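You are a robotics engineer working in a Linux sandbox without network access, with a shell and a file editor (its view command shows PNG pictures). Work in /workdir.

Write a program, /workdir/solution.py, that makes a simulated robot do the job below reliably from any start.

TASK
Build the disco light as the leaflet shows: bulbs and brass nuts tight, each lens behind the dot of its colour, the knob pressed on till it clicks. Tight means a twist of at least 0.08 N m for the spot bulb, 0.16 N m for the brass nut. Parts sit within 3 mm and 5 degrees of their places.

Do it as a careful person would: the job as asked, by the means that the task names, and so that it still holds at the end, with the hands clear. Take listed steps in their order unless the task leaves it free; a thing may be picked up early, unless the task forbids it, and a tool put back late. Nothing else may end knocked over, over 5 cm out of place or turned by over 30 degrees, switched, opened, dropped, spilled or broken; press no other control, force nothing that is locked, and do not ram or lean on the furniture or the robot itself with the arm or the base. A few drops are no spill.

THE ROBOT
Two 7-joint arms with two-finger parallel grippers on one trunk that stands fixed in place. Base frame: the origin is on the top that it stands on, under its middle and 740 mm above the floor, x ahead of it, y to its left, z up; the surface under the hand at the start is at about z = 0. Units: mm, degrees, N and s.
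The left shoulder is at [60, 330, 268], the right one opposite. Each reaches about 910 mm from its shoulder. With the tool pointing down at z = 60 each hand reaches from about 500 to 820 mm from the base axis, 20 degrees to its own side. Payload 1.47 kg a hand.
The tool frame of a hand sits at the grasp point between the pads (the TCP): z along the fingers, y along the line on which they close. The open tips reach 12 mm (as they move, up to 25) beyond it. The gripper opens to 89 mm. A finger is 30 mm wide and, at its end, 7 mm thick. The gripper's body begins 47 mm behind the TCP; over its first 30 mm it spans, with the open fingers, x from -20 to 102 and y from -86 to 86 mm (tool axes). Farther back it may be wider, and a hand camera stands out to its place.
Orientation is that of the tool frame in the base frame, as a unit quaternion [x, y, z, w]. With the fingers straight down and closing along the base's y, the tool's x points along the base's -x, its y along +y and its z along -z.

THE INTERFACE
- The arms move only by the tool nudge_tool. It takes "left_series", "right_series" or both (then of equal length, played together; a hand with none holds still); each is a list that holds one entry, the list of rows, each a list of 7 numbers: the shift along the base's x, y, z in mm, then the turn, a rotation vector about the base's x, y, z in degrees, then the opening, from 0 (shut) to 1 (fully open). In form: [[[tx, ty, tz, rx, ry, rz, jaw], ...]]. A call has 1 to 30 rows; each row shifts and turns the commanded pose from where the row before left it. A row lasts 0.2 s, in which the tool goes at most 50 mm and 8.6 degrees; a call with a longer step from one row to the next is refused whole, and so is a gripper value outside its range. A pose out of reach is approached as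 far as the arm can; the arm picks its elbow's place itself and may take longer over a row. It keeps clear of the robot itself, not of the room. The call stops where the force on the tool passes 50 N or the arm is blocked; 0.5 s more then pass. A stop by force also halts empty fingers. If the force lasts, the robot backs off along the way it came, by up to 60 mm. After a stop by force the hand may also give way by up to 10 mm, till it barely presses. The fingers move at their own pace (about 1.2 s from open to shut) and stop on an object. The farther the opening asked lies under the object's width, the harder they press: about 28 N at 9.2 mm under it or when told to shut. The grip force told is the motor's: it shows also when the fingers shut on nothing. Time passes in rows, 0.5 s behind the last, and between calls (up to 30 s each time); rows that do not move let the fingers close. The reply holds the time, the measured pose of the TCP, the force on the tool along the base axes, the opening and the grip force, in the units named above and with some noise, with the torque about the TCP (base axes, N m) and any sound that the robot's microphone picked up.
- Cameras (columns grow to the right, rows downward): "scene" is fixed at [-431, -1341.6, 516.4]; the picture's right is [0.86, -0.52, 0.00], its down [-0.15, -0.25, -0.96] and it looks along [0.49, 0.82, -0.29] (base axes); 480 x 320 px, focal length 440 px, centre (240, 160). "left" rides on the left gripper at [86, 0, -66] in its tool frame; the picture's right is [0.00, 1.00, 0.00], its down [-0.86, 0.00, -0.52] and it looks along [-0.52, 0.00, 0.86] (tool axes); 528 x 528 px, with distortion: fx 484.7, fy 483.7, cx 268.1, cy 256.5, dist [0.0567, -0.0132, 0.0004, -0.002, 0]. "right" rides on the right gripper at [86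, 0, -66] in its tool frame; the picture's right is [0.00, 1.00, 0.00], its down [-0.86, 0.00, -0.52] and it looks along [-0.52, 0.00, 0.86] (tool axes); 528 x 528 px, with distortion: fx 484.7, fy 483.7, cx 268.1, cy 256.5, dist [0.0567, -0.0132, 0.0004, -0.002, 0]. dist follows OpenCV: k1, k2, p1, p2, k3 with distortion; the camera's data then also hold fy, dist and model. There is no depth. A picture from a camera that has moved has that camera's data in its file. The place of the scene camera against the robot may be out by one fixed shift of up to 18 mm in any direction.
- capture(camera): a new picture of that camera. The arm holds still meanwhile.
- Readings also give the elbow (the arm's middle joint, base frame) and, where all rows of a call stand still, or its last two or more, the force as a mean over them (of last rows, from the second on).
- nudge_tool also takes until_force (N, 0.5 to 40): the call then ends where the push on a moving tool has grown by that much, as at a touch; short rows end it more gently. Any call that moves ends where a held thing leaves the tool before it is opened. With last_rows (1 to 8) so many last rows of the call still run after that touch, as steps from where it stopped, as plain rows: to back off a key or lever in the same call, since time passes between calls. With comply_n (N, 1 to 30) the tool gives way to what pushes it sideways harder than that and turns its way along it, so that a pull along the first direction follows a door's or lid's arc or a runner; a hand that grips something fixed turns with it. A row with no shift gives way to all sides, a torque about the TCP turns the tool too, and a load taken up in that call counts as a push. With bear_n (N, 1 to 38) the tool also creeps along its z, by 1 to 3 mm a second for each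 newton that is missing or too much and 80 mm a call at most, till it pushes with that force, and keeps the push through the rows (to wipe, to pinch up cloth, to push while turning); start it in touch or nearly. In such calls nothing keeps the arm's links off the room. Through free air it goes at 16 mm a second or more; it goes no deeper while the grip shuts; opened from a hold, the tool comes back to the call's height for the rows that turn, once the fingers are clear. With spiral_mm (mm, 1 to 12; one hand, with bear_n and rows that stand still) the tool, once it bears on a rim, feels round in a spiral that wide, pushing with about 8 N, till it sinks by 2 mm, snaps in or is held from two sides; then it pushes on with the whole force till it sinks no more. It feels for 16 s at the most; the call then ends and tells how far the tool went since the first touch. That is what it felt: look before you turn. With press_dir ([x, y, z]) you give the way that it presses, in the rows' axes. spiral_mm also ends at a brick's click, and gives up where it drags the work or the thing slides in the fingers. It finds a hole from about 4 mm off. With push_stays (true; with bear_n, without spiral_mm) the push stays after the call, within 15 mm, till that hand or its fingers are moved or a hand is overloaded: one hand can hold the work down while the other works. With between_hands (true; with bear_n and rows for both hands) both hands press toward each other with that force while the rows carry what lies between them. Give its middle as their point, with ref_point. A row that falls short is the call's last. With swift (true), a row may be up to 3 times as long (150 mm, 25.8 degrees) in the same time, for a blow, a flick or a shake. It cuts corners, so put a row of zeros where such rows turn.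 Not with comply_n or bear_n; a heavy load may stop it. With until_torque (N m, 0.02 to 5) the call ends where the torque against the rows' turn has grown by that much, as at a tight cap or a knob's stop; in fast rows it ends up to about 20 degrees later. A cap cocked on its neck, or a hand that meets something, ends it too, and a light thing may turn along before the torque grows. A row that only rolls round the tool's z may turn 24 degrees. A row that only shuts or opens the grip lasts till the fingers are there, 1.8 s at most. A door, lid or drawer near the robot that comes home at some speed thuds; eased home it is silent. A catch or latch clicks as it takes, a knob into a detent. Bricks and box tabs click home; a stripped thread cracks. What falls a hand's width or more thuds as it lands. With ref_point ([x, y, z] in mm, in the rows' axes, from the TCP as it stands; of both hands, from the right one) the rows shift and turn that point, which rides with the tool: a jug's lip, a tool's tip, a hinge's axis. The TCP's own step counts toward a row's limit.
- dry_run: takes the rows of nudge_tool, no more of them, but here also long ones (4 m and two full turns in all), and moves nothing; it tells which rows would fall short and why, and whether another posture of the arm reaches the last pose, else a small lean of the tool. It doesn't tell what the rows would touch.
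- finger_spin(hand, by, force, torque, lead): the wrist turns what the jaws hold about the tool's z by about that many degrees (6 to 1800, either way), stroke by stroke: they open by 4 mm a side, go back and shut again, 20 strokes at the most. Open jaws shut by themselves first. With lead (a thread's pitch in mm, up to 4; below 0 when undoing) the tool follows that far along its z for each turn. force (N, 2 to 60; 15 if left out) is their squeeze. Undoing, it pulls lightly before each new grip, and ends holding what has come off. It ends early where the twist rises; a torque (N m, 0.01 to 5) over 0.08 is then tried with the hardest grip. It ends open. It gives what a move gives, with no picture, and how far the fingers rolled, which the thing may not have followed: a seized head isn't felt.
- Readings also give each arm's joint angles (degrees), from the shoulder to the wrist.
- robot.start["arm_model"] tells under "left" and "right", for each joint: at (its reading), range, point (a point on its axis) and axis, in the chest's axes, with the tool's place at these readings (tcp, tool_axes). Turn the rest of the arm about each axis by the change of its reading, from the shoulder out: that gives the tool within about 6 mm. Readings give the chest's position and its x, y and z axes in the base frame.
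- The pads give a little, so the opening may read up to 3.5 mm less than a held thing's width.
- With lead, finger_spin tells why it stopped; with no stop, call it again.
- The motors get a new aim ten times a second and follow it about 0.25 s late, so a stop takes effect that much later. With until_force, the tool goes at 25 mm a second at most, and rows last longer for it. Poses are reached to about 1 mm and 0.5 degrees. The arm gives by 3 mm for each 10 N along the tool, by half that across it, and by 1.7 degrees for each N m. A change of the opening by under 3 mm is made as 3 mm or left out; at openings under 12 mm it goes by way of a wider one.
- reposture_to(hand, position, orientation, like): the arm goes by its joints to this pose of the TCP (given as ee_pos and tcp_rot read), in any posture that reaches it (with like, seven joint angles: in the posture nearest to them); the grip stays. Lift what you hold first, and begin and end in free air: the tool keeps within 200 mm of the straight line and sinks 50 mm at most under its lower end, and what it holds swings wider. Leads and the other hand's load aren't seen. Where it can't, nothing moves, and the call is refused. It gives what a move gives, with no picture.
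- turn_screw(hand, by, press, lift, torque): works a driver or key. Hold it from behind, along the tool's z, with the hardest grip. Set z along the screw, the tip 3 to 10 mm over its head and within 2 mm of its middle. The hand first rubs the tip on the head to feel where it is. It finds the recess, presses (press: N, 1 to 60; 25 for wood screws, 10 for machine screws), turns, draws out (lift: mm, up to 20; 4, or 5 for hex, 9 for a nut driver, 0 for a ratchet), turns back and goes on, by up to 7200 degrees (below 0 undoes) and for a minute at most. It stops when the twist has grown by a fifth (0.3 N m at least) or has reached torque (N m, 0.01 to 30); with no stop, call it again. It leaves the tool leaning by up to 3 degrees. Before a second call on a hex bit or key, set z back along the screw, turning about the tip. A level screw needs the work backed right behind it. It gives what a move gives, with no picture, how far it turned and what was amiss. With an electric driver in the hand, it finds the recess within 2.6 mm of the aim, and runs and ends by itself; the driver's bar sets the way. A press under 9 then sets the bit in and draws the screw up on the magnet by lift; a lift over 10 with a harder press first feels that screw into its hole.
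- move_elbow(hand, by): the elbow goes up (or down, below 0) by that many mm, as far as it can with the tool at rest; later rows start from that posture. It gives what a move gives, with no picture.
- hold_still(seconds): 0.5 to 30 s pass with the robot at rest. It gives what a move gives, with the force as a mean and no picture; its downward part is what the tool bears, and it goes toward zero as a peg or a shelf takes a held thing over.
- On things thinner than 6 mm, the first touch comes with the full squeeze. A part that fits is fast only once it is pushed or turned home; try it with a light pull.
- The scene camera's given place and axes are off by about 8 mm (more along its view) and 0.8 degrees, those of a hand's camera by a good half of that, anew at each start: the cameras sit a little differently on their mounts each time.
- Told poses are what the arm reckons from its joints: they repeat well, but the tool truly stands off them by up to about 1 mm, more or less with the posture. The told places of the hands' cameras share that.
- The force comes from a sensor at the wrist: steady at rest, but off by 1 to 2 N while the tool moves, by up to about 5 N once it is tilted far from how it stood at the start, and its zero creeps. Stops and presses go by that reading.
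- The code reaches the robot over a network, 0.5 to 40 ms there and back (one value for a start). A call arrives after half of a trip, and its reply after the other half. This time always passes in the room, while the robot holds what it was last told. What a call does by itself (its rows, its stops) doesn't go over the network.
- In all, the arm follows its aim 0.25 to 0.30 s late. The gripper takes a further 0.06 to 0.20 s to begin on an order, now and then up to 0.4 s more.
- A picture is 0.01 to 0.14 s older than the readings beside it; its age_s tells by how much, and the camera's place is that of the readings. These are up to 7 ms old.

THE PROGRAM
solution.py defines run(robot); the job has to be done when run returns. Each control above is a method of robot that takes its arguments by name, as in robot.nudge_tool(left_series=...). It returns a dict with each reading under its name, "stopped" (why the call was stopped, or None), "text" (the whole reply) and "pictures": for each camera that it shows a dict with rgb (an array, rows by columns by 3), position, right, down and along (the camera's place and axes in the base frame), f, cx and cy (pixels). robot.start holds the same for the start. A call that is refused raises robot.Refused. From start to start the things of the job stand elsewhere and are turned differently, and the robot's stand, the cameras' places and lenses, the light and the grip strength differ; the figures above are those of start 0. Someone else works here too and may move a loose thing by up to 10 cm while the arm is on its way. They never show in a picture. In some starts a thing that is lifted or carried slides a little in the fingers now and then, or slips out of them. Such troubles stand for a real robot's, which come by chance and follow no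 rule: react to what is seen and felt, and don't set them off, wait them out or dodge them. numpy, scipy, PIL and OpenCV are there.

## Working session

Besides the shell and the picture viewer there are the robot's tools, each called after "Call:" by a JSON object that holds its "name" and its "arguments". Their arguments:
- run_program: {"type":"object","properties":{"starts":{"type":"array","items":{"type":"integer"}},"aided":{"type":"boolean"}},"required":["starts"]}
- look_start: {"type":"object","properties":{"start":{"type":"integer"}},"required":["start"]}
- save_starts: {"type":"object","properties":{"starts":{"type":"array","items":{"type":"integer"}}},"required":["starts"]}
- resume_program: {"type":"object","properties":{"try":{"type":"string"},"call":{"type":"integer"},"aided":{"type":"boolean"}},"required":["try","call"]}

Start 0 reads:
t: 0.0
left_ee_pos: [384.2, -75.2, 303.3]
left_tcp_rot: [0.0, 1.0, 0.0, 0.0]
left_ft_force: [0.0, 0.0, 0.0]
left_torque: [0.0, 0.0, 0.0]
left_gripper_width: 88.7
left_grasp_force: 0.1
left_joint angles: [46.1, 7.9, 5.7, 95.1, -0.8, 77.1, -128.1]
left_elbow: [120.1, 260.1, 550.8]
right_ee_pos: [68.0, -730.9, 287.7]
right_tcp_rot: [0.0, 1.0, -0.001, 0.0]
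right_ft_force: [0.0, 0.0, 0.0]
right_torque: [0.0, 0.0, 0.0]
right_gripper_width: 88.7
right_grasp_force: 0.1
right_joint angles: [-87.7, -15.0, -1.0, 122.7, -0.3, 72.2, 91.4]
right_elbow: [58.0, -304.8, 565.1]
chest position: [0.0, -0.1, 267.9]
chest axes: [[1.0, 0.0, 0.0], [0.0, 1.0, 0.0], [0.0, 0.0, 1.0]]
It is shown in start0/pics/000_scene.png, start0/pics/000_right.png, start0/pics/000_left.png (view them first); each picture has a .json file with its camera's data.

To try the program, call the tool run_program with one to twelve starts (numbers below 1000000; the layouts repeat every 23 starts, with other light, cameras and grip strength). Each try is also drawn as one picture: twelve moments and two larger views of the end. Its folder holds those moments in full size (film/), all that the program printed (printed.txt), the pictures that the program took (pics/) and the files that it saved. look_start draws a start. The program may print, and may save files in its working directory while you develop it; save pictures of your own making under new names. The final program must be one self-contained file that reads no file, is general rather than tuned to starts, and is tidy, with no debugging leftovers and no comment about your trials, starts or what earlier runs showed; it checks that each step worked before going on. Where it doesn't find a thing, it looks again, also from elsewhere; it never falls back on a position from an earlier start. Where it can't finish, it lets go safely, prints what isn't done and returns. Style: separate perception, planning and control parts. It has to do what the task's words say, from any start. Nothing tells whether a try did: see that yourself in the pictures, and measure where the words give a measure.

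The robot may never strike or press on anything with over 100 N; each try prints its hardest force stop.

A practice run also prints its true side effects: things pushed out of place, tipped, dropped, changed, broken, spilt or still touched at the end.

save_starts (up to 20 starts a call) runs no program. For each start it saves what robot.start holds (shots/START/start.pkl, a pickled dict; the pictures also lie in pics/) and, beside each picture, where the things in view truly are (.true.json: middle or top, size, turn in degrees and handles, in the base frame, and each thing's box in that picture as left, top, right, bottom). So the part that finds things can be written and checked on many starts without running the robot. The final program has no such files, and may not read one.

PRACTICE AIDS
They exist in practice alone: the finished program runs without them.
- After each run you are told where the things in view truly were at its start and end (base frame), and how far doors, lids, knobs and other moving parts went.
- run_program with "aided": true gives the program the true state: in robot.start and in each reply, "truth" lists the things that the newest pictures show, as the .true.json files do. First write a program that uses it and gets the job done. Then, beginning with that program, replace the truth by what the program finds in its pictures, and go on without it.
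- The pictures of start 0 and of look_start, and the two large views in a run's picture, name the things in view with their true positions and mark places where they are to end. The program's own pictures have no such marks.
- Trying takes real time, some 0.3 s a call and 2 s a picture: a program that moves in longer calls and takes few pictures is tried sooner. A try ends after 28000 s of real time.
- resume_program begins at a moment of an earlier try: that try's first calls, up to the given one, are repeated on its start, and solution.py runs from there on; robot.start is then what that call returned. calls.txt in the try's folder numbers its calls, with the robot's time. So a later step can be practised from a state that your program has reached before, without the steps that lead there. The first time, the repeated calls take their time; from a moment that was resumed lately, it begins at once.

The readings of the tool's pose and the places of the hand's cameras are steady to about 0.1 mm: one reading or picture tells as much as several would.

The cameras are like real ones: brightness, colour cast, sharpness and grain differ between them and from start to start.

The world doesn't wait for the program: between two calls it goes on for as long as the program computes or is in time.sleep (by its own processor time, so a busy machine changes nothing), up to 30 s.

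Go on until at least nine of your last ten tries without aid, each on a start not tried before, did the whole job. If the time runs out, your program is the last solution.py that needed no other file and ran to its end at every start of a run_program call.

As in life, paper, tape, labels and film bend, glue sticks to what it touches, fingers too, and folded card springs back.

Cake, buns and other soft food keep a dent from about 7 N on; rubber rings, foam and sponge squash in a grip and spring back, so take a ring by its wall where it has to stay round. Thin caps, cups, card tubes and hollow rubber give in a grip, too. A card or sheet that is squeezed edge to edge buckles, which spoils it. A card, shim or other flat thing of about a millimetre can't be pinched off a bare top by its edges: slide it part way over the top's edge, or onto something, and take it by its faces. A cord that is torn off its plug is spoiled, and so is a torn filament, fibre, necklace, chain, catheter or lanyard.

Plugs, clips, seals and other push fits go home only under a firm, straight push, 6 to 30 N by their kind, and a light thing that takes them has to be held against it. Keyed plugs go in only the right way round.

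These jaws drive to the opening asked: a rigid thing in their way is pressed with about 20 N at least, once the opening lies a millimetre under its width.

```bash
cd /workdir; ls -laR . | head -50; nproc; free -g; python3 -c "import cv2, numpy, scipy; print(cv2.__version__, numpy.__version__, scipy.__version__)"; cat start0/pics/*.json
```

```text
.:
total 16
drwxr-xr-x  4 agent agent 4096 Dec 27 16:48 .
drwxr-xr-x 22 root  root  4096 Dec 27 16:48 ..
drwxr-xr-x  2 agent agent 4096 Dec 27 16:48 pics
drwxr-xr-x  3 agent agent 4096 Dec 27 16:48 start0

./pics:
total 8
drwxr-xr-x 2 agent agent 4096 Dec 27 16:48 .
drwxr-xr-x 4 agent agent 4096 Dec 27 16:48 ..

./start0:
total 12
drwxr-xr-x 3 agent agent 4096 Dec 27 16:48 .
drwxr-xr-x 4 agent agent 4096 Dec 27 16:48 ..
drwxr-xr-x 2 agent agent 4096 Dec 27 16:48 pics

./start0/pics:
total 856
drwxr-xr-x 2 agent agent   4096 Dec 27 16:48 .
drwxr-xr-x 3 agent agent   4096 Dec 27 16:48 ..
-rw-r--r-- 1 agent agent    272 Jan  1  1970 000_left.json
-rw-r--r-- 1 agent agent 299590 Jan  1  1970 000_left.png
-rw-r--r-- 1 agent agent    272 Jan  1  1970 000_right.json
-rw-r--r-- 1 agent agent 297820 Jan  1  1970 000_right.png
-rw-r--r-- 1 agent agent    196 Jan  1  1970 000_scene.json
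-rw-r--r-- 1 agent agent 253073 Jan  1  1970 000_scene.png
2
               total        used        free      shared  buff/cache   available
Mem:               3           0           3           0           0           3
Swap:              0           0           0
4.12.0 2.3.5 1.16.1
{"position": [297.9, -76.3, 369.3], "right": [0.0012, 1.0, -0.0009], "down": [0.8564, -0.0005, 0.5163], "along": [0.5163, -0.0014, -0.8564], "f": 484.7, "cx": 268.1, "cy": 256.5, "fy": 483.7, "dist": [0.0567, -0.0132, 0.0004, -0.002, 0], "model": "radial", "age_s": 0.033}{"position": [-18.6, -730.0, 354.6], "right": [0.0012, 1.0, -0.0026], "down": [0.8563, 0.0003, 0.5163], "along": [0.5163, -0.0028, -0.8563], "f": 484.7, "cx": 268.1, "cy": 256.5, "fy": 483.7, "dist": [0.0567, -0.0132, 0.0004, -0.002, 0], "model": "radial", "age_s": 0.039}{"position": [-431.0, -1341.6, 516.4], "right": [0.8564, -0.5163, 0.0], "down": [-0.1523, -0.2526, -0.9555], "along": [0.4933, 0.8183, -0.295], "f": 439.6, "cx": 240.0, "cy": 160.0, "age_s": 0.03}
```

View /workdir/start0/pics/000_scene.png

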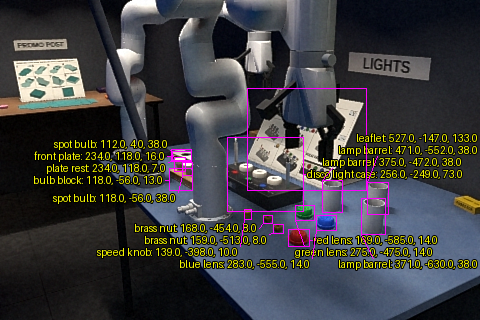

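View /workdir/start0/pics/000_right.png

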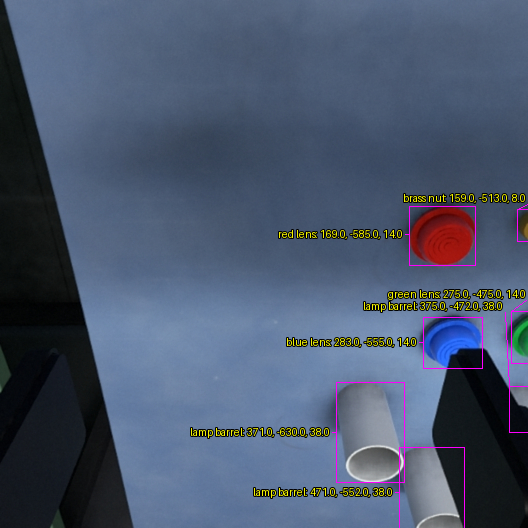

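View /workdir/start0/pics/000_left.png

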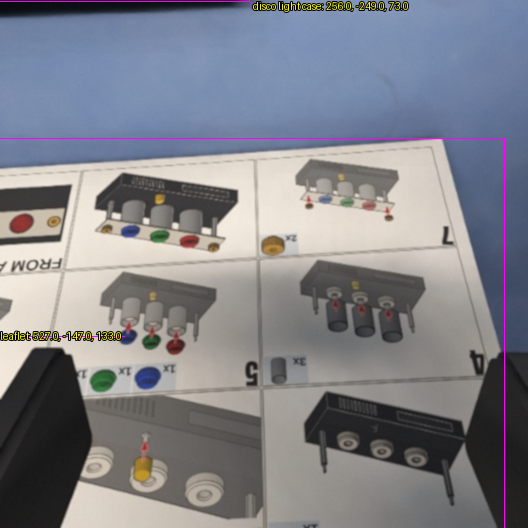

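Call:
{"name": "save_starts", "arguments": {"starts": [0,1,2,3,4,5,6,7,8,9,10,11,12,13,14,15,16,17,18,19]}}

```text
shots/0: start.pkl, pics/000_scene.true.json, pics/000_right.true.json, pics/000_left.true.json
shots/1: start.pkl, pics/000_scene.true.json, pics/000_right.true.json, pics/000_left.true.json
shots/2: start.pkl, pics/000_scene.true.json, pics/000_right.true.json, pics/000_left.true.json
shots/3: start.pkl, pics/000_scene.true.json, pics/000_right.true.json, pics/000_left.true.json
shots/4: start.pkl, pics/000_scene.true.json, pics/000_right.true.json, pics/000_left.true.json
shots/5: start.pkl, pics/000_scene.true.json, pics/000_right.true.json, pics/000_left.true.json
shots/6: start.pkl, pics/000_scene.true.json, pics/000_right.true.json, pics/000_left.true.json
shots/7: start.pkl, pics/000_scene.true.json, pics/000_right.true.json, pics/000_left.true.json
shots/8: start.pkl, pics/000_scene.true.json, pics/000_right.true.json, pics/000_left.true.json
shots/9: start.pkl, pics/000_scene.true.json, pics/000_right.true.json, pics/000_left.true.json
shots/10: start.pkl, pics/000_scene.true.json, pics/000_right.true.json, pics/000_left.true.json
shots/11: start.pkl, pics/000_scene.true.json, pics/000_right.true.json, pics/000_left.true.json
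shots/12: start.pkl, pics/000_scene.true.json, pics/000_right.true.json, pics/000_left.true.json
shots/13: start.pkl, pics/000_scene.true.json, pics/000_right.true.json, pics/000_left.true.json
shots/14: start.pkl, pics/000_scene.true.json, pics/000_right.true.json, pics/000_left.true.json
shots/15: start.pkl, pics/000_scene.true.json, pics/000_right.true.json, pics/000_left.true.json
shots/16: start.pkl, pics/000_scene.true.json, pics/000_right.true.json, pics/000_left.true.json
shots/17: start.pkl, pics/000_scene.true.json, pics/000_right.true.json, pics/000_left.true.json
shots/18: start.pkl, pics/000_scene.true.json, pics/000_right.true.json, pics/000_left.true.json
shots/19: start.pkl, pics/000_scene.true.json, pics/000_right.true.json, pics/000_left.true.json
```

Call:
{"name": "look_start", "arguments": {"start": 1}}

```text
t: 0.0
left_ee_pos: [512.2, -19.3, 301.1]
left_tcp_rot: [0.001, 1.0, 0.0, 0.0]
left_ft_force: [0.0, 0.0, 0.0]
left_torque: [0.0, 0.0, 0.0]
left_gripper_width: 88.8
left_grasp_force: 0.0
left_joint angles: [20.0, 20.2, 22.5, 80.5, -7.7, 80.9, -137.6]
left_elbow: [191.2, 261.0, 526.1]
right_ee_pos: [68.4, -730.5, 303.7]
right_tcp_rot: [0.0, 1.0, 0.0, 0.0]
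right_ft_force: [0.0, 0.0, 0.0]
right_torque: [0.0, 0.0, 0.0]
right_gripper_width: 88.8
right_grasp_force: 0.1
right_joint angles: [-88.1, -15.2, -0.6, 120.3, -0.2, 75.0, 91.3]
right_elbow: [59.1, -304.0, 565.0]
chest position: [-0.0, 0.1, 267.8]
chest axes: [[1.0, 0.0, 0.0], [0.0, 1.0, 0.0], [0.0, 0.0, 1.0]]
pictures: runs/002_start1/pics/000_scene.png, runs/002_start1/pics/000_right.png, runs/002_start1/pics/000_left.png
```

```bash
cd /workdir; ls -R shots/0 runs; for c in scene right left; do echo; echo $c; cat shots/0/pics/000_$c.true.json; done; python3 -c "
import pickle
s=pickle.load(open('shots/0/start.pkl','rb'))
for k,v in s.items():
    if k!='pictures': print(k, v)
    else:
        for c,p in v.items(): print(c,{a:(b if a!='rgb' else b.shape) for a,b in p.items()})
"
```

```text
runs:
002_start1

runs/002_start1:
pics

runs/002_start1/pics:
000_left.json
000_left.png
000_right.json
000_right.png
000_scene.json
000_scene.png

shots/0:
pics
start.pkl

shots/0/pics:
000_left.json
000_left.png
000_left.true.json
000_right.json
000_right.png
000_right.true.json
000_scene.json
000_scene.png
000_scene.true.json

scene
{"time_s": 0.0, "things": [{"name": "disco light case", "centre": [256.0, -249.0, 73.0], "size": [310.0, 130.0, 147.0], "yaw": -87.0, "tilt": 0, "foot_top_z": [0.0, 147.0], "box": [227, 137, 303, 211]}, {"name": "lamp barrel", "centre": [375.0, -472.0, 38.0], "size": [52.0, 52.0, 76.0], "yaw": -12.0, "tilt": 0, "foot_top_z": [0.0, 76.0], "box": [322, 180, 342, 212]}, {"name": "red lens", "centre": [169.0, -585.0, 14.0], "size": [52.0, 52.0, 29.0], "yaw": -22.0, "tilt": 0, "foot_top_z": [0.0, 29.0], "box": [288, 229, 309, 246]}, {"name": "lamp barrel", "centre": [471.0, -552.0, 38.0], "size": [52.0, 52.0, 76.0], "yaw": 29.0, "tilt": 0, "foot_top_z":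 [0.0, 76.0], "box": [367, 182, 388, 214]}, {"name": "green lens", "centre": [275.0, -475.0, 14.0], "size": [52.0, 52.0, 29.0], "yaw": 1.0, "tilt": 0, "foot_top_z": [0.0, 29.0], "box": [295, 205, 314, 220]}, {"name": "lamp barrel", "centre": [371.0, -630.0, 38.0], "size": [52.0, 52.0, 76.0], "yaw": 21.0, "tilt": 0, "foot_top_z": [0.0, 76.0], "box": [361, 198, 385, 234]}, {"name": "blue lens", "centre": [283.0, -555.0, 14.0], "size": [52.0, 52.0, 29.0], "yaw": -1.0, "tilt": 0, "foot_top_z": [0.0, 29.0], "box": [316, 215, 336, 230]}, {"name": "front plate", "centre": [234.0, 118.0, 16.0], "size": [300.0, 58.0, 4.0], "yaw": -78.0, "tilt": 0, "foot_top_z": [14.0, 18.0], "box": [171, 149, 191, 160]}, {"name": "spot bulb", "centre": [112.0, 4.0, 38.0], "size": [39.0, 39.0, 64.0], "yaw": 5.0, "tilt": 0, "foot_top_z": [6.0, 70.0], "box": [174, 157, 185, 171]}, {"name": "spot bulb", "centre": [118.0, -56.0, 38.0], "size": [39.0, 39.0, 64.0], "yaw": 5.0, "tilt": 0, "foot_top_z": [6.0, 70.0], "box": [182, 162, 192, 175]}, {"name": "brass nut", "centre": [168.0, -454.0, 8.0], "size": [24.0, 24.0, 16.0], "yaw": -29.0, "tilt": 0, "foot_top_z": [0.0, 16.0], "box": [263, 215, 272, 223]}, {"name": "brass nut", "centre": [159.0, -513.0, 8.0], "size": [24.0, 24.0, 16.0], "yaw": -34.0, "tilt": 0, "foot_top_z": [0.0, 16.0], "box": [273, 224, 283, 233]}, {"name": "speed knob", "centre": [139.0, -398.0, 10.0], "size": [22.0, 21.0, 19.0], "yaw": 12.0, "tilt": 0, "foot_top_z": [0.0, 19.0], "box": [244, 209, 251, 219]}, {"name": "leaflet", "centre": [527.0, -147.0, 133.0], "size": [420.0, 193.0, 265.0], "yaw": -85.0, "tilt": 0, "foot_top_z": [0.0, 265.0], "box": [247, 88, 366, 190]}, {"name": "plate rest", "centre": [234.0, 118.0, 7.0], "size": [232.0, 80.0, 14.0], "yaw": -78.0, "tilt": 0, "foot_top_z":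 [0.0, 14.0], "box": [172, 151, 191, 161]}, {"name": "bulb block", "centre": [118.0, -56.0, 13.0], "size": [170.0, 60.0, 26.0], "yaw": -85.0, "tilt": 0, "foot_top_z": [0.0, 26.0], "box": [169, 168, 192, 190]}]}
right
{"time_s": 0.0, "things": [{"name": "disco light case", "centre": [256.0, -249.0, 73.0], "size": [310.0, 130.0, 147.0], "yaw": -87.0, "tilt": 0, "foot_top_z": [0.0, 147.0]}, {"name": "lamp barrel", "centre": [375.0, -472.0, 38.0], "size": [52.0, 52.0, 76.0], "yaw": -12.0, "tilt": 0, "foot_top_z": [0.0, 76.0], "box": [509, 386, 543, 432]}, {"name": "red lens", "centre": [169.0, -585.0, 14.0], "size": [52.0, 52.0, 29.0], "yaw": -22.0, "tilt": 0, "foot_top_z": [0.0, 29.0], "box": [409, 206, 475, 265]}, {"name": "lamp barrel", "centre": [471.0, -552.0, 38.0], "size": [52.0, 52.0, 76.0], "yaw": 29.0, "tilt": 0, "foot_top_z": [0.0, 76.0], "box": [399, 447, 464, 532]}, {"name": "green lens", "centre": [275.0, -475.0, 14.0], "size": [52.0, 52.0, 29.0], "yaw": 1.0, "tilt": 0, "foot_top_z": [0.0, 29.0], "box": [511, 311, 542, 363]}, {"name": "lamp barrel", "centre": [371.0, -630.0, 38.0], "size": [52.0, 52.0, 76.0], "yaw": 21.0, "tilt": 0, "foot_top_z": [0.0, 76.0], "box": [336, 382, 404, 482]}, {"name": "blue lens", "centre": [283.0, -555.0, 14.0], "size": [52.0, 52.0, 29.0], "yaw": -1.0, "tilt": 0, "foot_top_z": [0.0, 29.0], "box": [423, 317, 482, 368]}, {"name": "front plate", "centre": [234.0, 118.0, 16.0], "size": [300.0, 58.0, 4.0], "yaw": -78.0, "tilt": 0, "foot_top_z": [14.0, 18.0]}, {"name": "spot bulb", "centre": [112.0, 4.0, 38.0], "size": [39.0, 39.0, 64.0], "yaw": 5.0, "tilt": 0, "foot_top_z": [6.0, 70.0]}, {"name": "spot bulb", "centre": [118.0, -56.0, 38.0], "size": [39.0, 39.0, 64.0], "yaw": 5.0, "tilt": 0, "foot_top_z": [6.0, 70.0]}, {"name": "brass nut",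 "centre": [168.0, -454.0, 8.0], "size": [24.0, 24.0, 16.0], "yaw": -29.0, "tilt": 0, "foot_top_z": [0.0, 16.0]}, {"name": "brass nut", "centre": [159.0, -513.0, 8.0], "size": [24.0, 24.0, 16.0], "yaw": -34.0, "tilt": 0, "foot_top_z": [0.0, 16.0], "box": [517, 209, 541, 241]}, {"name": "speed knob", "centre": [139.0, -398.0, 10.0], "size": [22.0, 21.0, 19.0], "yaw": 12.0, "tilt": 0, "foot_top_z": [0.0, 19.0]}, {"name": "leaflet", "centre": [527.0, -147.0, 133.0], "size": [420.0, 193.0, 265.0], "yaw": -85.0, "tilt": 0, "foot_top_z": [0.0, 265.0]}, {"name": "plate rest", "centre": [234.0, 118.0, 7.0], "size": [232.0, 80.0, 14.0], "yaw": -78.0, "tilt": 0, "foot_top_z": [0.0, 14.0]}, {"name": "bulb block", "centre": [118.0, -56.0, 13.0], "size": [170.0, 60.0, 26.0], "yaw": -85.0, "tilt": 0, "foot_top_z": [0.0, 26.0]}]}
left
{"time_s": 0.0, "things": [{"name": "disco light case", "centre": [256.0, -249.0, 73.0], "size": [310.0, 130.0, 147.0], "yaw": -87.0, "tilt": 0, "foot_top_z": [0.0, 147.0], "box": [-11, -21, 249, 1]}, {"name": "lamp barrel", "centre": [375.0, -472.0, 38.0], "size": [52.0, 52.0, 76.0], "yaw": -12.0, "tilt": 0, "foot_top_z": [0.0, 76.0]}, {"name": "red lens", "centre": [169.0, -585.0, 14.0], "size": [52.0, 52.0, 29.0], "yaw": -22.0, "tilt": 0, "foot_top_z": [0.0, 29.0]}, {"name": "lamp barrel", "centre": [471.0, -552.0, 38.0], "size": [52.0, 52.0, 76.0], "yaw": 29.0, "tilt": 0, "foot_top_z": [0.0, 76.0]}, {"name": "green lens", "centre": [275.0, -475.0, 14.0], "size": [52.0, 52.0, 29.0], "yaw": 1.0, "tilt": 0, "foot_top_z": [0.0, 29.0]}, {"name": "lamp barrel", "centre": [371.0, -630.0, 38.0], "size": [52.0, 52.0, 76.0], "yaw": 21.0, "tilt": 0, "foot_top_z": [0.0, 76.0]}, {"name": "blue lens", "centre": [283.0, -555.0, 14.0], "size": [52.0, 52.0, 29.0], "yaw":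 -1.0, "tilt": 0, "foot_top_z": [0.0, 29.0]}, {"name": "front plate", "centre": [234.0, 118.0, 16.0], "size": [300.0, 58.0, 4.0], "yaw": -78.0, "tilt": 0, "foot_top_z": [14.0, 18.0]}, {"name": "spot bulb", "centre": [112.0, 4.0, 38.0], "size": [39.0, 39.0, 64.0], "yaw": 5.0, "tilt": 0, "foot_top_z": [6.0, 70.0]}, {"name": "spot bulb", "centre": [118.0, -56.0, 38.0], "size": [39.0, 39.0, 64.0], "yaw": 5.0, "tilt": 0, "foot_top_z": [6.0, 70.0]}, {"name": "brass nut", "centre": [168.0, -454.0, 8.0], "size": [24.0, 24.0, 16.0], "yaw": -29.0, "tilt": 0, "foot_top_z": [0.0, 16.0]}, {"name": "brass nut", "centre": [159.0, -513.0, 8.0], "size": [24.0, 24.0, 16.0], "yaw": -34.0, "tilt": 0, "foot_top_z": [0.0, 16.0]}, {"name": "speed knob", "centre": [139.0, -398.0, 10.0], "size": [22.0, 21.0, 19.0], "yaw": 12.0, "tilt": 0, "foot_top_z": [0.0, 19.0]}, {"name": "leaflet", "centre": [527.0, -147.0, 133.0], "size": [420.0, 193.0, 265.0], "yaw": -85.0, "tilt": 0, "foot_top_z": [0.0, 265.0], "box": [-11, 138, 504, 535]}, {"name": "plate rest", "centre": [234.0, 118.0, 7.0], "size": [232.0, 80.0, 14.0], "yaw": -78.0, "tilt": 0, "foot_top_z": [0.0, 14.0]}, {"name": "bulb block", "centre": [118.0, -56.0, 13.0], "size": [170.0, 60.0, 26.0], "yaw": -85.0, "tilt": 0, "foot_top_z": [0.0, 26.0]}]}stopped None
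text t: 0.0
left_ee_pos: [384.2, -75.2, 303.3]
left_tcp_rot: [0.0, 1.0, 0.0, 0.0]
left_ft_force: [0.0, 0.0, 0.0]
left_torque: [0.0, 0.0, 0.0]
left_gripper_width: 88.7
left_grasp_force: 0.1
left_joint angles: [46.1, 7.9, 5.7, 95.1, -0.8, 77.1, -128.1]
left_elbow: [120.1, 260.1, 550.8]
right_ee_pos: [68.0, -730.9, 287.7]
right_tcp_rot: [0.0, 1.0, -0.001, 0.0]
right_ft_force: [0.0, 0.0, 0.0]
right_torque: [0.0, 0.0, 0.0]
right_gripper_width: 88.7
right_grasp_force: 0.1
right_joint angles: [-87.7, -15.0, -1.0, 122.7, -0.3, 72.2, 91.4]
right_elbow: [58.0, -304.8, 565.1]
chest position: [0.0, -0.1, 267.9]
chest axes: [[1.0, 0.0, 0.0], [0.0, 1.0, 0.0], [0.0, 0.0, 1.0]]
t 0.0
left_ee_pos [384.2, -75.2, 303.3]
left_tcp_rot [0.0, 1.0, 0.0, 0.0]
left_ft_force [0.0, 0.0, 0.0]
left_torque [0.0, 0.0, 0.0]
left_gripper_width 88.7
left_grasp_force 0.1
left_joint angles [46.1, 7.9, 5.7, 95.1, -0.8, 77.1, -128.1]
left_elbow [120.1, 260.1, 550.8]
right_ee_pos [68.0, -730.9, 287.7]
right_tcp_rot [0.0, 1.0, -0.001, 0.0]
right_ft_force [0.0, 0.0, 0.0]
right_torque [0.0, 0.0, 0.0]
right_gripper_width 88.7
right_grasp_force 0.1
right_joint angles [-87.7, -15.0, -1.0, 122.7, -0.3, 72.2, 91.4]
right_elbow [58.0, -304.8, 565.1]
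chest position [0.0, -0.1, 267.9]
chest axes [[1.0, 0.0, 0.0], [0.0, 1.0, 0.0], [0.0, 0.0, 1.0]]
scene {'position': array([ -431. , -1341.6,   516.4]), 'right': array([ 0.8564, -0.5163,  0.    ]), 'down': array([-0.1523, -0.2526, -0.9555]), 'along': array([ 0.4933,  0.8183, -0.295 ]), 'f': 439.6, 'cx': 240.0, 'cy': 160.0, 'age_s': 0.03, 'rgb': (320, 480, 3)}
right {'position': array([ -18.6, -730. ,  354.6]), 'right': array([ 0.0012,  1.    , -0.0026]), 'down': array([8.563e-01, 3.000e-04, 5.163e-01]), 'along': array([ 0.5163, -0.0028, -0.8563]), 'f': 484.7, 'cx': 268.1, 'cy': 256.5, 'fy': 483.7, 'dist': array([ 0.0567, -0.0132,  0.0004, -0.002 ,  0.    ]), 'model': 'radial', 'age_s': 0.039, 'rgb': (528, 528, 3)}
left {'position': array([297.9, -76.3, 369.3]), 'right': array([ 1.2e-03,  1.0e+00, -9.0e-04]), 'down': array([ 8.564e-01, -5.000e-04,  5.163e-01]), 'along': array([ 0.5163, -0.0014, -0.8564]), 'f': 484.7, 'cx': 268.1, 'cy': 256.5, 'fy': 483.7, 'dist': array([ 0.0567, -0.0132,  0.0004, -0.002 ,  0.    ]), 'model': 'radial', 'age_s': 0.033, 'rgb': (528, 528, 3)}
arm_model {'left': {'at': [46.06, 7.87, 5.73, 95.07, -0.79, 77.14, -128.08], 'range': [[-175.0, 175.0], [-116.0, 118.0], [-175.0, 175.0], [-3.0, 181.0], [-175.0, 175.0], [-95.0, 178.0], [-175.0, 175.0]], 'point': [[60.0, 330.0, 0.0], [60.0, 330.0, 0.0], [87.8, 301.1, 290.3], [120.0, 260.2, 283.1], [337.4, -15.5, 282.2], [337.4, -15.5, 282.2], [384.2, -75.3, 185.2]], 'axis': [[0.0, 0.0, -1.0], [0.7201, 0.6939, 0.0], [-0.095, 0.0985, -0.9906], [0.7851, 0.6192, -0.0137], [-0.6012, 0.7673, 0.2232], [0.7871, 0.6168, -0.0002], [0.0006, -0.0004, 1.0]], 'slides': [False, False, False, False, False, False, False], 'tcp': [384.1, -75.2, 35.4], 'tool_axes': [[-1.0, 0.0, 0.0006], [0.0, 1.0, 0.0004], [-0.0006, 0.0004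, -1.0]]}, 'right': {'at': [-87.72, -15.01, -1.01, 122.71, -0.3, 72.24, 91.41], 'range': [[-175.0, 175.0], [-116.0, 118.0], [-175.0, 175.0], [-3.0, 181.0], [-175.0, 175.0], [-95.0, 178.0], [-175.0, 175.0]], 'point': [[60.0, -330.0, 0.0], [60.0, -330.0, 0.0], [57.0, -254.2, 283.0], [58.1, -304.9, 296.6], [66.2, -654.6, 266.3], [66.2, -654.6, 266.3], [68.0, -730.7, 169.4]], 'axis': [[0.0, 0.0, 1.0], [0.9992, 0.0398, 0.0], [-0.0103, 0.2588, 0.9659], [0.9997, 0.0228, 0.0046], [0.0231, -0.9524, -0.3041], [0.9997, 0.0244, -0.0004], [-0.0004, -0.001, -1.0]], 'slides': [False, False, False, False, False, False, False], 'tcp': [68.0, -730.8, 19.6], 'tool_axes': [[-1.0, 0.0002, 0.0004], [0.0002, 1.0, -0.001], [-0.0004, -0.001, -1.0]]}}
```

View /workdir/runs/002_start1/pics/000_scene.png

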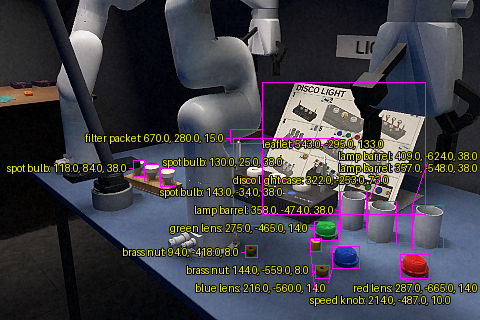

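View /workdir/runs/002_start1/pics/000_left.png

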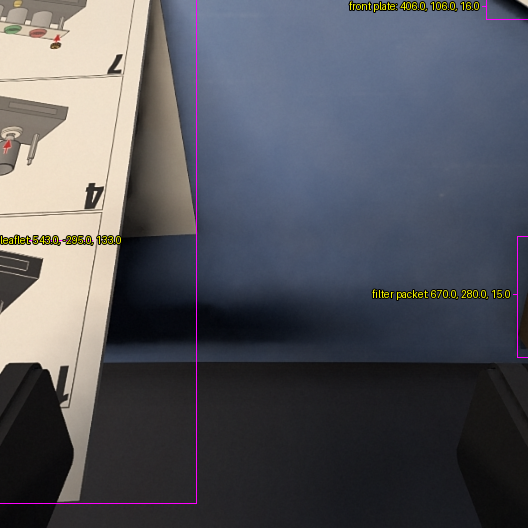

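Call:
{"name": "save_starts", "arguments": {"starts": [20,21,22]}}

```text
shots/20: start.pkl, pics/000_scene.true.json, pics/000_right.true.json, pics/000_left.true.json
shots/21: start.pkl, pics/000_scene.true.json, pics/000_right.true.json, pics/000_left.true.json
shots/22: start.pkl, pics/000_scene.true.json, pics/000_right.true.json, pics/000_left.true.json
```

```bash
cd /workdir; cat > lay.py <<'E'
import json,glob,pickle,sys
for s in range(23):
    d={}
    seen=set()
    out=[]
    for c in ['scene','left','right']:
        try: t=json.load(open(f'shots/{s}/pics/000_{c}.true.json'))
        except: continue
        for th in t['things']:
            k=(th['name'],tuple(th['centre']))
            if k in seen: continue
            seen.add(k); out.append(th)
    try: st=pickle.load(open(f'shots/{s}/start.pkl','rb'))
    except: continue
    print('==',s,st['left_ee_pos'],st['right_ee_pos'],st['chest position'],st['pictures']['scene']['position'], st['pictures']['left']['f'])
    print('; '.join(f"{t['name']} {[int(x) for x in t['centre']]} y{int(t['yaw'])}"+(str([int(x) for x in t['size']]) if t['name'] not in('lamp barrel','red lens','green lens','blue lens','brass nut','spot bulb','speed knob') else '') for t in sorted(out,key=lambda t:t['name'])))
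E
python3 lay.py
```

```text
== 0 [384.2, -75.2, 303.3] [68.0, -730.9, 287.7] [0.0, -0.1, 267.9] [ -431.  -1341.6   516.4] 484.7
blue lens [283, -555, 14] y-1; brass nut [168, -454, 8] y-29; brass nut [159, -513, 8] y-34; bulb block [118, -56, 13] y-85[170, 60, 26]; disco light case [256, -249, 73] y-87[310, 130, 147]; front plate [234, 118, 16] y-78[300, 58, 4]; green lens [275, -475, 14] y1; lamp barrel [375, -472, 38] y-12; lamp barrel [471, -552, 38] y29; lamp barrel [371, -630, 38] y21; leaflet [527, -147, 133] y-85[420, 193, 265]; plate rest [234, 118, 7] y-78[232, 80, 14]; red lens [169, -585, 14] y-22; speed knob [139, -398, 10] y12; spot bulb [112, 4, 38] y5; spot bulb [118, -56, 38] y5
== 1 [512.2, -19.3, 301.1] [68.4, -730.5, 303.7] [-0.0, 0.1, 267.8] [ -432.5 -1002.5   459.9] 484.7
blue lens [216, -560, 14] y6; brass nut [94, -418, 8] y10; brass nut [144, -559, 8] y0; disco light case [322, -253, 73] y-82[310, 130, 147]; filter packet [670, 280, 15] y-85[130, 130, 30]; front plate [406, 106, 16] y-117[300, 58, 4]; green lens [275, -465, 14] y0; lamp barrel [358, -474, 38] y-1; lamp barrel [357, -548, 38] y0; lamp barrel [409, -624, 38] y-16; leaflet [543, -295, 133] y-87[420, 193, 265]; red lens [287, -665, 14] y18; speed knob [214, -487, 10] y4; spot bulb [118, 84, 38] y12; spot bulb [130, 25, 38] y12; spot bulb [143, -34, 38] y12
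== 2 [387.6, -54.4, 294.4] [68.2, -730.2, 342.4] [-0.1, 0.1, 268.1] [-351.5 -978.5  489.3] 484.7
blue lens [336, -530, 14] y14; brass nut [126, -412, 8] y7; brass nut [177, -615, 8] y-30; disco light case [324, -247, 73] y-88[310, 130, 147]; front plate [286, 125, 16] y-82[300, 58, 4]; green lens [309, -449, 14] y7; lamp barrel [454, -453, 38] y-20; lamp barrel [462, -558, 38] y15; lamp barrel [387, -640, 38] y7; leaflet [581, -133, 133] y-80[420, 193, 265]; plate rest [286, 125, 7] y-82[232, 80, 14]; red lens [272, -653, 14] y20; speed knob [244, -457, 10] y11; spot bulb [132, 38, 38] y-8; spot bulb [124, -21, 38] y-8; spot bulb [115, -80, 38] y-8
== 3 [388.4, -44.5, 335.0] [68.6, -730.5, 270.0] [0.1, -0.1, 268.0] [ -841.7 -1524.9   720.5] 484.7
blue lens [280, -510, 14] y3; brass nut [112, -447, 8] y-31; brass nut [126, -512, 8] y22; disco light case [335, -248, 73] y-81[310, 130, 147]; front plate [374, 116, 16] y-82[300, 58, 4]; green lens [184, -345, 14] y15; lamp barrel [373, -465, 38] y17; lamp barrel [426, -569, 38] y1; lamp barrel [377, -645, 38] y-20; leaflet [569, -179, 133] y-94[420, 193, 265]; plate rest [374, 116, 7] y-82[232, 80, 14]; red lens [300, -618, 14] y-3; speed knob [241, -450, 10] y20; spot bulb [157, 53, 38] y17; spot bulb [175, -5, 38] y17; spot bulb [192, -62, 38] y17
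== 4 [462.7, -3.6, 272.6] [68.5, -730.6, 366.8] [0.0, -0.1, 268.0] [ -224.3 -1133.8   390.5] 484.7
blue lens [278, -597, 14] y17; brass nut [155, -514, 8] y-29; brass nut [79, -538, 8] y18; disco light case [256, -251, 73] y-80[310, 130, 147]; filter packet [670, 280, 15] y-85[130, 130, 30]; front plate [448, 100, 16] y-112[300, 58, 4]; green lens [274, -465, 14] y2; lamp barrel [359, -476, 38] y5; lamp barrel [361, -552, 38] y8; lamp barrel [403, -635, 38] y3; leaflet [567, -344, 133] y-91[420, 193, 265]; plate rest [448, 100, 7] y-112[232, 80, 14]; red lens [149, -600, 14] y8; speed knob [214, -465, 10] y15
== 5 [388.3, -50.5, 278.9] [68.3, -730.4, 368.9] [0.0, 0.1, 268.0] [   84.4 -1223.2   431.1] 484.7
blue lens [286, -499, 14] y11; brass nut [169, -512, 8] y34; brass nut [179, -576, 8] y2; bulb block [138, 34, 13] y-74[170, 60, 26]; disco light case [317, -252, 73] y-79[310, 130, 147]; front plate [437, 100, 16] y-84[300, 58, 4]; green lens [162, -375, 14] y26; lamp barrel [401, -469, 38] y-6; lamp barrel [372, -552, 38] y16; lamp barrel [462, -641, 38] y9; plate rest [437, 100, 7] y-84[232, 80, 14]; red lens [234, -669, 14] y33; speed knob [199, -454, 10] y20; spot bulb [122, 92, 38] y16; spot bulb [138, 34, 38] y16; spot bulb [154, -24, 38] y16
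== 6 [388.1, -52.4, 326.0] [68.2, -730.4, 289.2] [-0.0, -0.1, 267.9] [  170.3 -1182.7   513.7] 484.7
blue lens [249, -572, 14] y-1; brass nut [130, -435, 8] y15; brass nut [138, -530, 8] y-18; bulb block [199, 36, 13] y-110[170, 60, 26]; disco light case [291, -254, 73] y-83[310, 130, 147]; front plate [397, 90, 16] y-111[300, 58, 4]; green lens [275, -472, 14] y-4; lamp barrel [427, -450, 38] y11; lamp barrel [391, -542, 38] y-24; lamp barrel [421, -627, 38] y-16; plate rest [397, 90, 7] y-111[232, 80, 14]; red lens [250, -650, 14] y2; speed knob [174, -364, 10] y-19; spot bulb [220, 92, 38] y-20; spot bulb [199, 36, 38] y-20; spot bulb [178, -20, 38] y-20
== 7 [461.3, -32.1, 285.2] [368.7, -524.0, 326.9] [0.0, -0.1, 268.1] [  552.9 -1080.7   469.5] 484.7
blue lens [423, -435, 14] y26; brass nut [285, -431, 8] y32; brass nut [521, -492, 8] y48; disco light case [303, -187, 73] y-55[310, 130, 147]; front plate [62, 84, 16] y-47[300, 58, 4]; green lens [450, -345, 14] y51; lamp barrel [520, -282, 38] y15; lamp barrel [608, -315, 38] y24; lamp barrel [695, -385, 38] y40; leaflet [506, -23, 133] y-48[420, 193, 265]; red lens [598, -427, 14] y15; speed knob [377, -389, 10] y9; spot bulb [-3, -142, 38] y62; spot bulb [50, -170, 38] y62; spot bulb [103, -199, 38] y62
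== 8 [316.0, -52.3, 368.7] [69.4, -730.1, 294.4] [-0.0, -0.1, 268.1] [-86.8 -22.6 763.3] 484.7
blue lens [267, -569, 14] y-7; brass nut [94, -585, 8] y-29; bulb block [136, 39, 13] y-77[170, 60, 26]; disco light case [286, -248, 73] y-79[310, 130, 147]; front plate [327, 104, 16] y-87[300, 58, 4]; green lens [275, -465, 14] y0; lamp barrel [376, -473, 38] y7; lamp barrel [350, -556, 38] y-4; lamp barrel [444, -618, 38] y5; leaflet [532, -170, 133] y-98[420, 193, 265]; plate rest [327, 104, 7] y-87[232, 80, 14]; red lens [164, -567, 14] y-20; spot bulb [123, 98, 38] y13; spot bulb [136, 39, 38] y13; spot bulb [150, -19, 38] y13
== 9 [388.2, -51.3, 316.3] [68.2, -730.3, 282.2] [-0.1, 0.1, 268.1] [-420.4 -947.   487.9] 484.7
blue lens [221, -566, 14] y-15; brass nut [135, -444, 8] y-35; brass nut [343, -584, 8] y-7; bulb block [140, 15, 13] y-105[170, 60, 26]; disco light case [297, -248, 73] y-87[310, 130, 147]; front plate [365, 97, 16] y-108[300, 58, 4]; green lens [281, -476, 14] y-4; lamp barrel [365, -475, 38] y-2; lamp barrel [445, -555, 38] y-23; lamp barrel [362, -653, 38] y30; plate rest [365, 97, 7] y-108[232, 80, 14]; red lens [199, -659, 14] y14; speed knob [212, -456, 10] y37; spot bulb [156, 73, 38] y-15; spot bulb [140, 15, 38] y-15; spot bulb [124, -43, 38] y-15
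== 10 [462.3, -17.8, 283.1] [68.0, -730.4, 331.0] [0.1, -0.1, 267.9] [ -664.9 -1698.4   517.4] 484.7
blue lens [291, -543, 14] y1; brass nut [103, -491, 8] y28; brass nut [206, -599, 8] y39; bulb block [148, -71, 13] y-84[170, 60, 26]; disco light case [334, -255, 73] y-99[310, 130, 147]; green lens [275, -465, 14] y0; lamp barrel [352, -470, 38] y4; lamp barrel [375, -560, 38] y-4; lamp barrel [404, -665, 38] y-2; leaflet [560, -292, 133] y-94[420, 193, 265]; red lens [191, -531, 14] y24; speed knob [156, -338, 10] y27; spot bulb [141, -11, 38] y6
== 11 [385.8, -67.0, 332.9] [352.1, -527.5, 283.4] [0.0, -0.1, 268.1] [ 944.  -750.5  449.2] 484.7
blue lens [532, -429, 14] y50; brass nut [312, -472, 8] y37; brass nut [414, -487, 8] y39; disco light case [308, -190, 73] y-40[310, 130, 147]; front plate [101, 104, 16] y-56[300, 58, 4]; green lens [449, -341, 14] y51; lamp barrel [526, -282, 38] y44; lamp barrel [577, -359, 38] y45; lamp barrel [658, -319, 38] y48; leaflet [558, -7, 133] y-29[420, 193, 265]; red lens [499, -508, 14] y57; speed knob [296, -397, 10] y54; spot bulb [9, -143, 38] y53; spot bulb [57, -179, 38] y53; spot bulb [105, -215, 38] y53
== 12 [318.0, -40.4, 369.0] [389.8, -508.9, 284.4] [-0.0, 0.0, 268.1] [ 825.1 -973.6  369.9] 484.7
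blue lens [348, -405, 14] y52; brass nut [372, -465, 8] y59; brass nut [415, -490, 8] y37; bulb block [93, -161, 13] y-30[170, 60, 26]; disco light case [330, -146, 73] y-45[310, 130, 147]; front plate [132, 121, 16] y-40[300, 58, 4]; green lens [302, -346, 14] y44; lamp barrel [544, -201, 38] y46; lamp barrel [610, -303, 38] y62; lamp barrel [632, -422, 38] y36; leaflet [653, -35, 133] y-44[420, 193, 265]; red lens [573, -516, 14] y18; speed knob [438, -375, 10] y78; spot bulb [41, -131, 38] y60; spot bulb [93, -161, 38] y60; spot bulb [145, -191, 38] y60
== 13 [462.0, -31.6, 324.6] [352.0, -488.7, 353.3] [-0.0, 0.1, 268.2] [  631.7 -1063.7   407.3] 484.7
blue lens [478, -421, 14] y40; brass nut [361, -447, 8] y8; brass nut [373, -529, 8] y54; disco light case [318, -186, 73] y-44[310, 130, 147]; front plate [127, 112, 16] y-40[300, 58, 4]; green lens [305, -374, 14] y34; lamp barrel [543, -248, 38] y31; lamp barrel [609, -308, 38] y74; lamp barrel [708, -335, 38] y83; leaflet [529, 67, 133] y-52[420, 193, 265]; red lens [539, -531, 14] y53; speed knob [225, -359, 10] y8; spot bulb [40, -158, 38] y59; spot bulb [91, -189, 38] y59; spot bulb [142, -220, 38] y59
== 14 [387.2, -58.3, 334.4] [68.5, -730.4, 299.3] [-0.1, -0.1, 268.0] [-86.5 -23.6 763.7] 484.7
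blue lens [396, -459, 14] y9; brass nut [179, -622, 8] y17; bulb block [180, 32, 13] y-52[170, 60, 26]; disco light case [303, -253, 73] y-93[310, 130, 147]; front plate [363, 96, 16] y-92[300, 58, 4]; green lens [175, -364, 14] y28; lamp barrel [455, -368, 38] y0; lamp barrel [388, -546, 38] y-15; lamp barrel [351, -641, 38] y-26; leaflet [620, -160, 133] y-95[420, 193, 265]; plate rest [363, 96, 7] y-92[232, 80, 14]; red lens [242, -634, 14] y-17; spot bulb [143, 80, 38] y38; spot bulb [180, 32, 38] y38; spot bulb [217, -15, 38] y38
== 15 [387.1, -55.8, 301.4] [68.2, -730.2, 326.9] [-0.0, 0.1, 268.0] [  209.6 -1199.6   340.7] 484.7
blue lens [281, -544, 14] y0; brass nut [191, -507, 8] y-7; brass nut [90, -531, 8] y-35; disco light case [273, -246, 73] y-81[310, 130, 147]; front plate [368, 126, 16] y-94[300, 58, 4]; green lens [287, -469, 14] y-16; lamp barrel [407, -473, 38] y9; lamp barrel [354, -560, 38] y0; lamp barrel [358, -672, 38] y-21; leaflet [587, -221, 133] y-79[420, 193, 265]; plate rest [368, 126, 7] y-94[232, 80, 14]; red lens [163, -574, 14] y36; speed knob [122, -401, 10] y-36; spot bulb [157, 105, 38] y32; spot bulb [188, 54, 38] y32; spot bulb [220, 4, 38] y32
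== 16 [528.7, -11.9, 283.3] [68.2, -730.2, 278.5] [-0.0, -0.0, 267.9] [ -604.7 -1229.1   402.8] 484.7
blue lens [207, -544, 14] y14; brass nut [149, -448, 8] y-25; brass nut [121, -509, 8] y13; disco light case [238, -246, 73] y-103[310, 130, 147]; filter packet [670, 280, 15] y-85[130, 130, 30]; front plate [311, 137, 16] y-80[300, 58, 4]; green lens [288, -473, 14] y15; lamp barrel [386, -414, 38] y26; lamp barrel [470, -536, 38] y21; lamp barrel [397, -653, 38] y0; leaflet [543, -271, 133] y-89[420, 193, 265]; red lens [306, -648, 14] y-32; speed knob [209, -478, 10] y-4; spot bulb [195, 119, 38] y-9; spot bulb [186, 60, 38] y-9; spot bulb [177, 0, 38] y-9
== 17 [462.4, -15.2, 349.3] [68.6, -730.9, 356.9] [-0.0, 0.1, 267.9] [362.7 702.1 353.3] 484.7
blue lens [320, -559, 14] y13; brass nut [114, -450, 8] y-1; brass nut [84, -540, 8] y-17; disco light case [285, -250, 73] y-80[310, 130, 147]; front plate [334, 99, 16] y-96[300, 58, 4]; green lens [275, -474, 14] y6; lamp barrel [394, -476, 38] y-3; lamp barrel [404, -555, 38] y24; lamp barrel [362, -675, 38] y-7; leaflet [580, -131, 133] y-107[420, 193, 265]; plate rest [334, 99, 7] y-96[232, 80, 14]; red lens [195, -595, 14] y19; speed knob [156, -326, 10] y12; spot bulb [157, 96, 38] y9; spot bulb [166, 37, 38] y9; spot bulb [175, -22, 38] y9
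== 18 [389.3, -42.7, 286.7] [68.0, -730.3, 322.9] [-0.1, -0.2, 268.1] [ -735.2 -2217.7   517.8] 484.7
blue lens [282, -584, 14] y-2; brass nut [190, -497, 8] y-2; brass nut [193, -581, 8] y-27; bulb block [131, -48, 13] y-100[170, 60, 26]; disco light case [299, -255, 73] y-87[310, 130, 147]; front plate [304, 74, 16] y-84[300, 58, 4]; green lens [289, -462, 14] y7; lamp barrel [368, -474, 38] y16; lamp barrel [394, -554, 38] y-7; lamp barrel [487, -525, 38] y-37; leaflet [610, -120, 133] y-90[420, 193, 265]; plate rest [304, 74, 7] y-84[232, 80, 14]; red lens [334, -656, 14] y6
== 19 [385.5, -71.8, 319.9] [68.6, -730.4, 357.4] [0.1, -0.1, 268.0] [ -382.7 -1005.7   410.9] 484.7
blue lens [231, -581, 14] y15; brass nut [103, -443, 8] y-6; brass nut [162, -614, 8] y30; bulb block [189, 43, 13] y-57[170, 60, 26]; disco light case [283, -239, 73] y-89[310, 130, 147]; front plate [446, 27, 16] y-101[300, 58, 4]; green lens [281, -441, 14] y7; lamp barrel [462, -432, 38] y-19; lamp barrel [363, -490, 38] y0; lamp barrel [465, -592, 38] y-14; leaflet [626, -282, 133] y-90[420, 193, 265]; plate rest [446, 27, 7] y-101[232, 80, 14]; red lens [362, -671, 14] y2; speed knob [190, -383, 10] y-1; spot bulb [157, 94, 38] y33; spot bulb [189, 43, 38] y33
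== 20 [462.6, -14.4, 286.4] [68.3, -730.5, 344.4] [0.2, -0.0, 268.2] [ -616.5 -1139.8   613.6] 484.7
blue lens [255, -570, 14] y-32; brass nut [200, -499, 8] y2; brass nut [164, -575, 8] y-27; bulb block [209, 55, 13] y-81[170, 60, 26]; disco light case [297, -248, 73] y-89[310, 130, 147]; front plate [328, 80, 16] y-89[300, 58, 4]; green lens [329, -471, 14] y-15; lamp barrel [409, -466, 38] y-8; lamp barrel [345, -555, 38] y-1; lamp barrel [477, -573, 38] y-37; leaflet [600, -159, 133] y-95[420, 193, 265]; red lens [345, -639, 14] y-22; speed knob [149, -382, 10] y34; spot bulb [200, 114, 38] y9; spot bulb [209, 55, 38] y9; spot bulb [219, -4, 38] y9
== 21 [388.7, -48.9, 331.3] [68.3, -730.1, 326.4] [-0.2, -0.0, 268.1] [  -39.3 -1140.3   464.6] 484.7
blue lens [296, -551, 14] y-40; brass nut [90, -434, 8] y-9; brass nut [151, -539, 8] y-16; bulb block [163, -6, 13] y-123[170, 60, 26]; disco light case [323, -243, 73] y-89[310, 130, 147]; front plate [354, 132, 16] y-80[300, 58, 4]; green lens [207, -385, 14] y-2; lamp barrel [414, -477, 38] y-7; lamp barrel [382, -558, 38] y0; lamp barrel [477, -610, 38] y4; leaflet [582, -151, 133] y-77[420, 193, 265]; plate rest [354, 132, 7] y-80[232, 80, 14]; red lens [319, -641, 14] y-15; speed knob [157, -307, 10] y28; spot bulb [196, 44, 38] y-33; spot bulb [163, -6, 38] y-33
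== 22 [462.4, -5.8, 360.2] [68.1, -730.3, 216.0] [-0.1, -0.0, 268.1] [-419.6 -964.3  438.5] 484.7
blue lens [209, -468, 14] y6; brass nut [149, -492, 8] y13; brass nut [59, -498, 8] y27; disco light case [203, -202, 73] y-87[310, 130, 147]; front plate [316, 169, 16] y-104[300, 58, 4]; green lens [341, -332, 14] y11; lamp barrel [320, -425, 38] y-7; lamp barrel [307, -510, 38] y4; lamp barrel [392, -588, 38] y26; leaflet [539, -267, 133] y-82[420, 193, 265]; plate rest [316, 169, 7] y-104[232, 80, 14]; red lens [191, -586, 14] y-22; speed knob [135, -398, 10] y-10; spot bulb [165, 142, 38] y6; spot bulb [172, 82, 38] y6; spot bulb [179, 22, 38] y6
```

```bash
cd /workdir; mkdir -p v; cat > mos.py <<'E'
import sys,cv2,numpy as np
def mosaic(files,out,cols=3,scale=1.0,label=True):
    ims=[]
    for f in files:
        im=cv2.imread(f) if isinstance(f,str) else f
        if scale!=1: im=cv2.resize(im,None,fx=scale,fy=scale,interpolation=cv2.INTER_CUBIC if scale>1 else cv2.INTER_AREA)
        if label and isinstance(f,str): cv2.putText(im,f[-34:],(3,12),0,0.42,(0,255,255),1)
        ims.append(im)
    h=max(i.shape[0] for i in ims); w=max(i.shape[1] for i in ims)
    rows=(len(ims)+cols-1)//cols
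    M=np.zeros((rows*h,cols*w,3),np.uint8)
    for k,i in enumerate(ims):
        M[k//cols*h:k//cols*h+i.shape[0],k%cols*w:k%cols*w+i.shape[1]]=i
    cv2.imwrite(out,M)
if __name__=='__main__':
    mosaic(sys.argv[4:],sys.argv[1],int(sys.argv[2]),float(sys.argv[3]))
E
python3 mos.py v/a.png 3 1.2 shots/{0,1,5,7,8,11,12,17,22}/pics/000_scene.png
```

```text
(no output)
```

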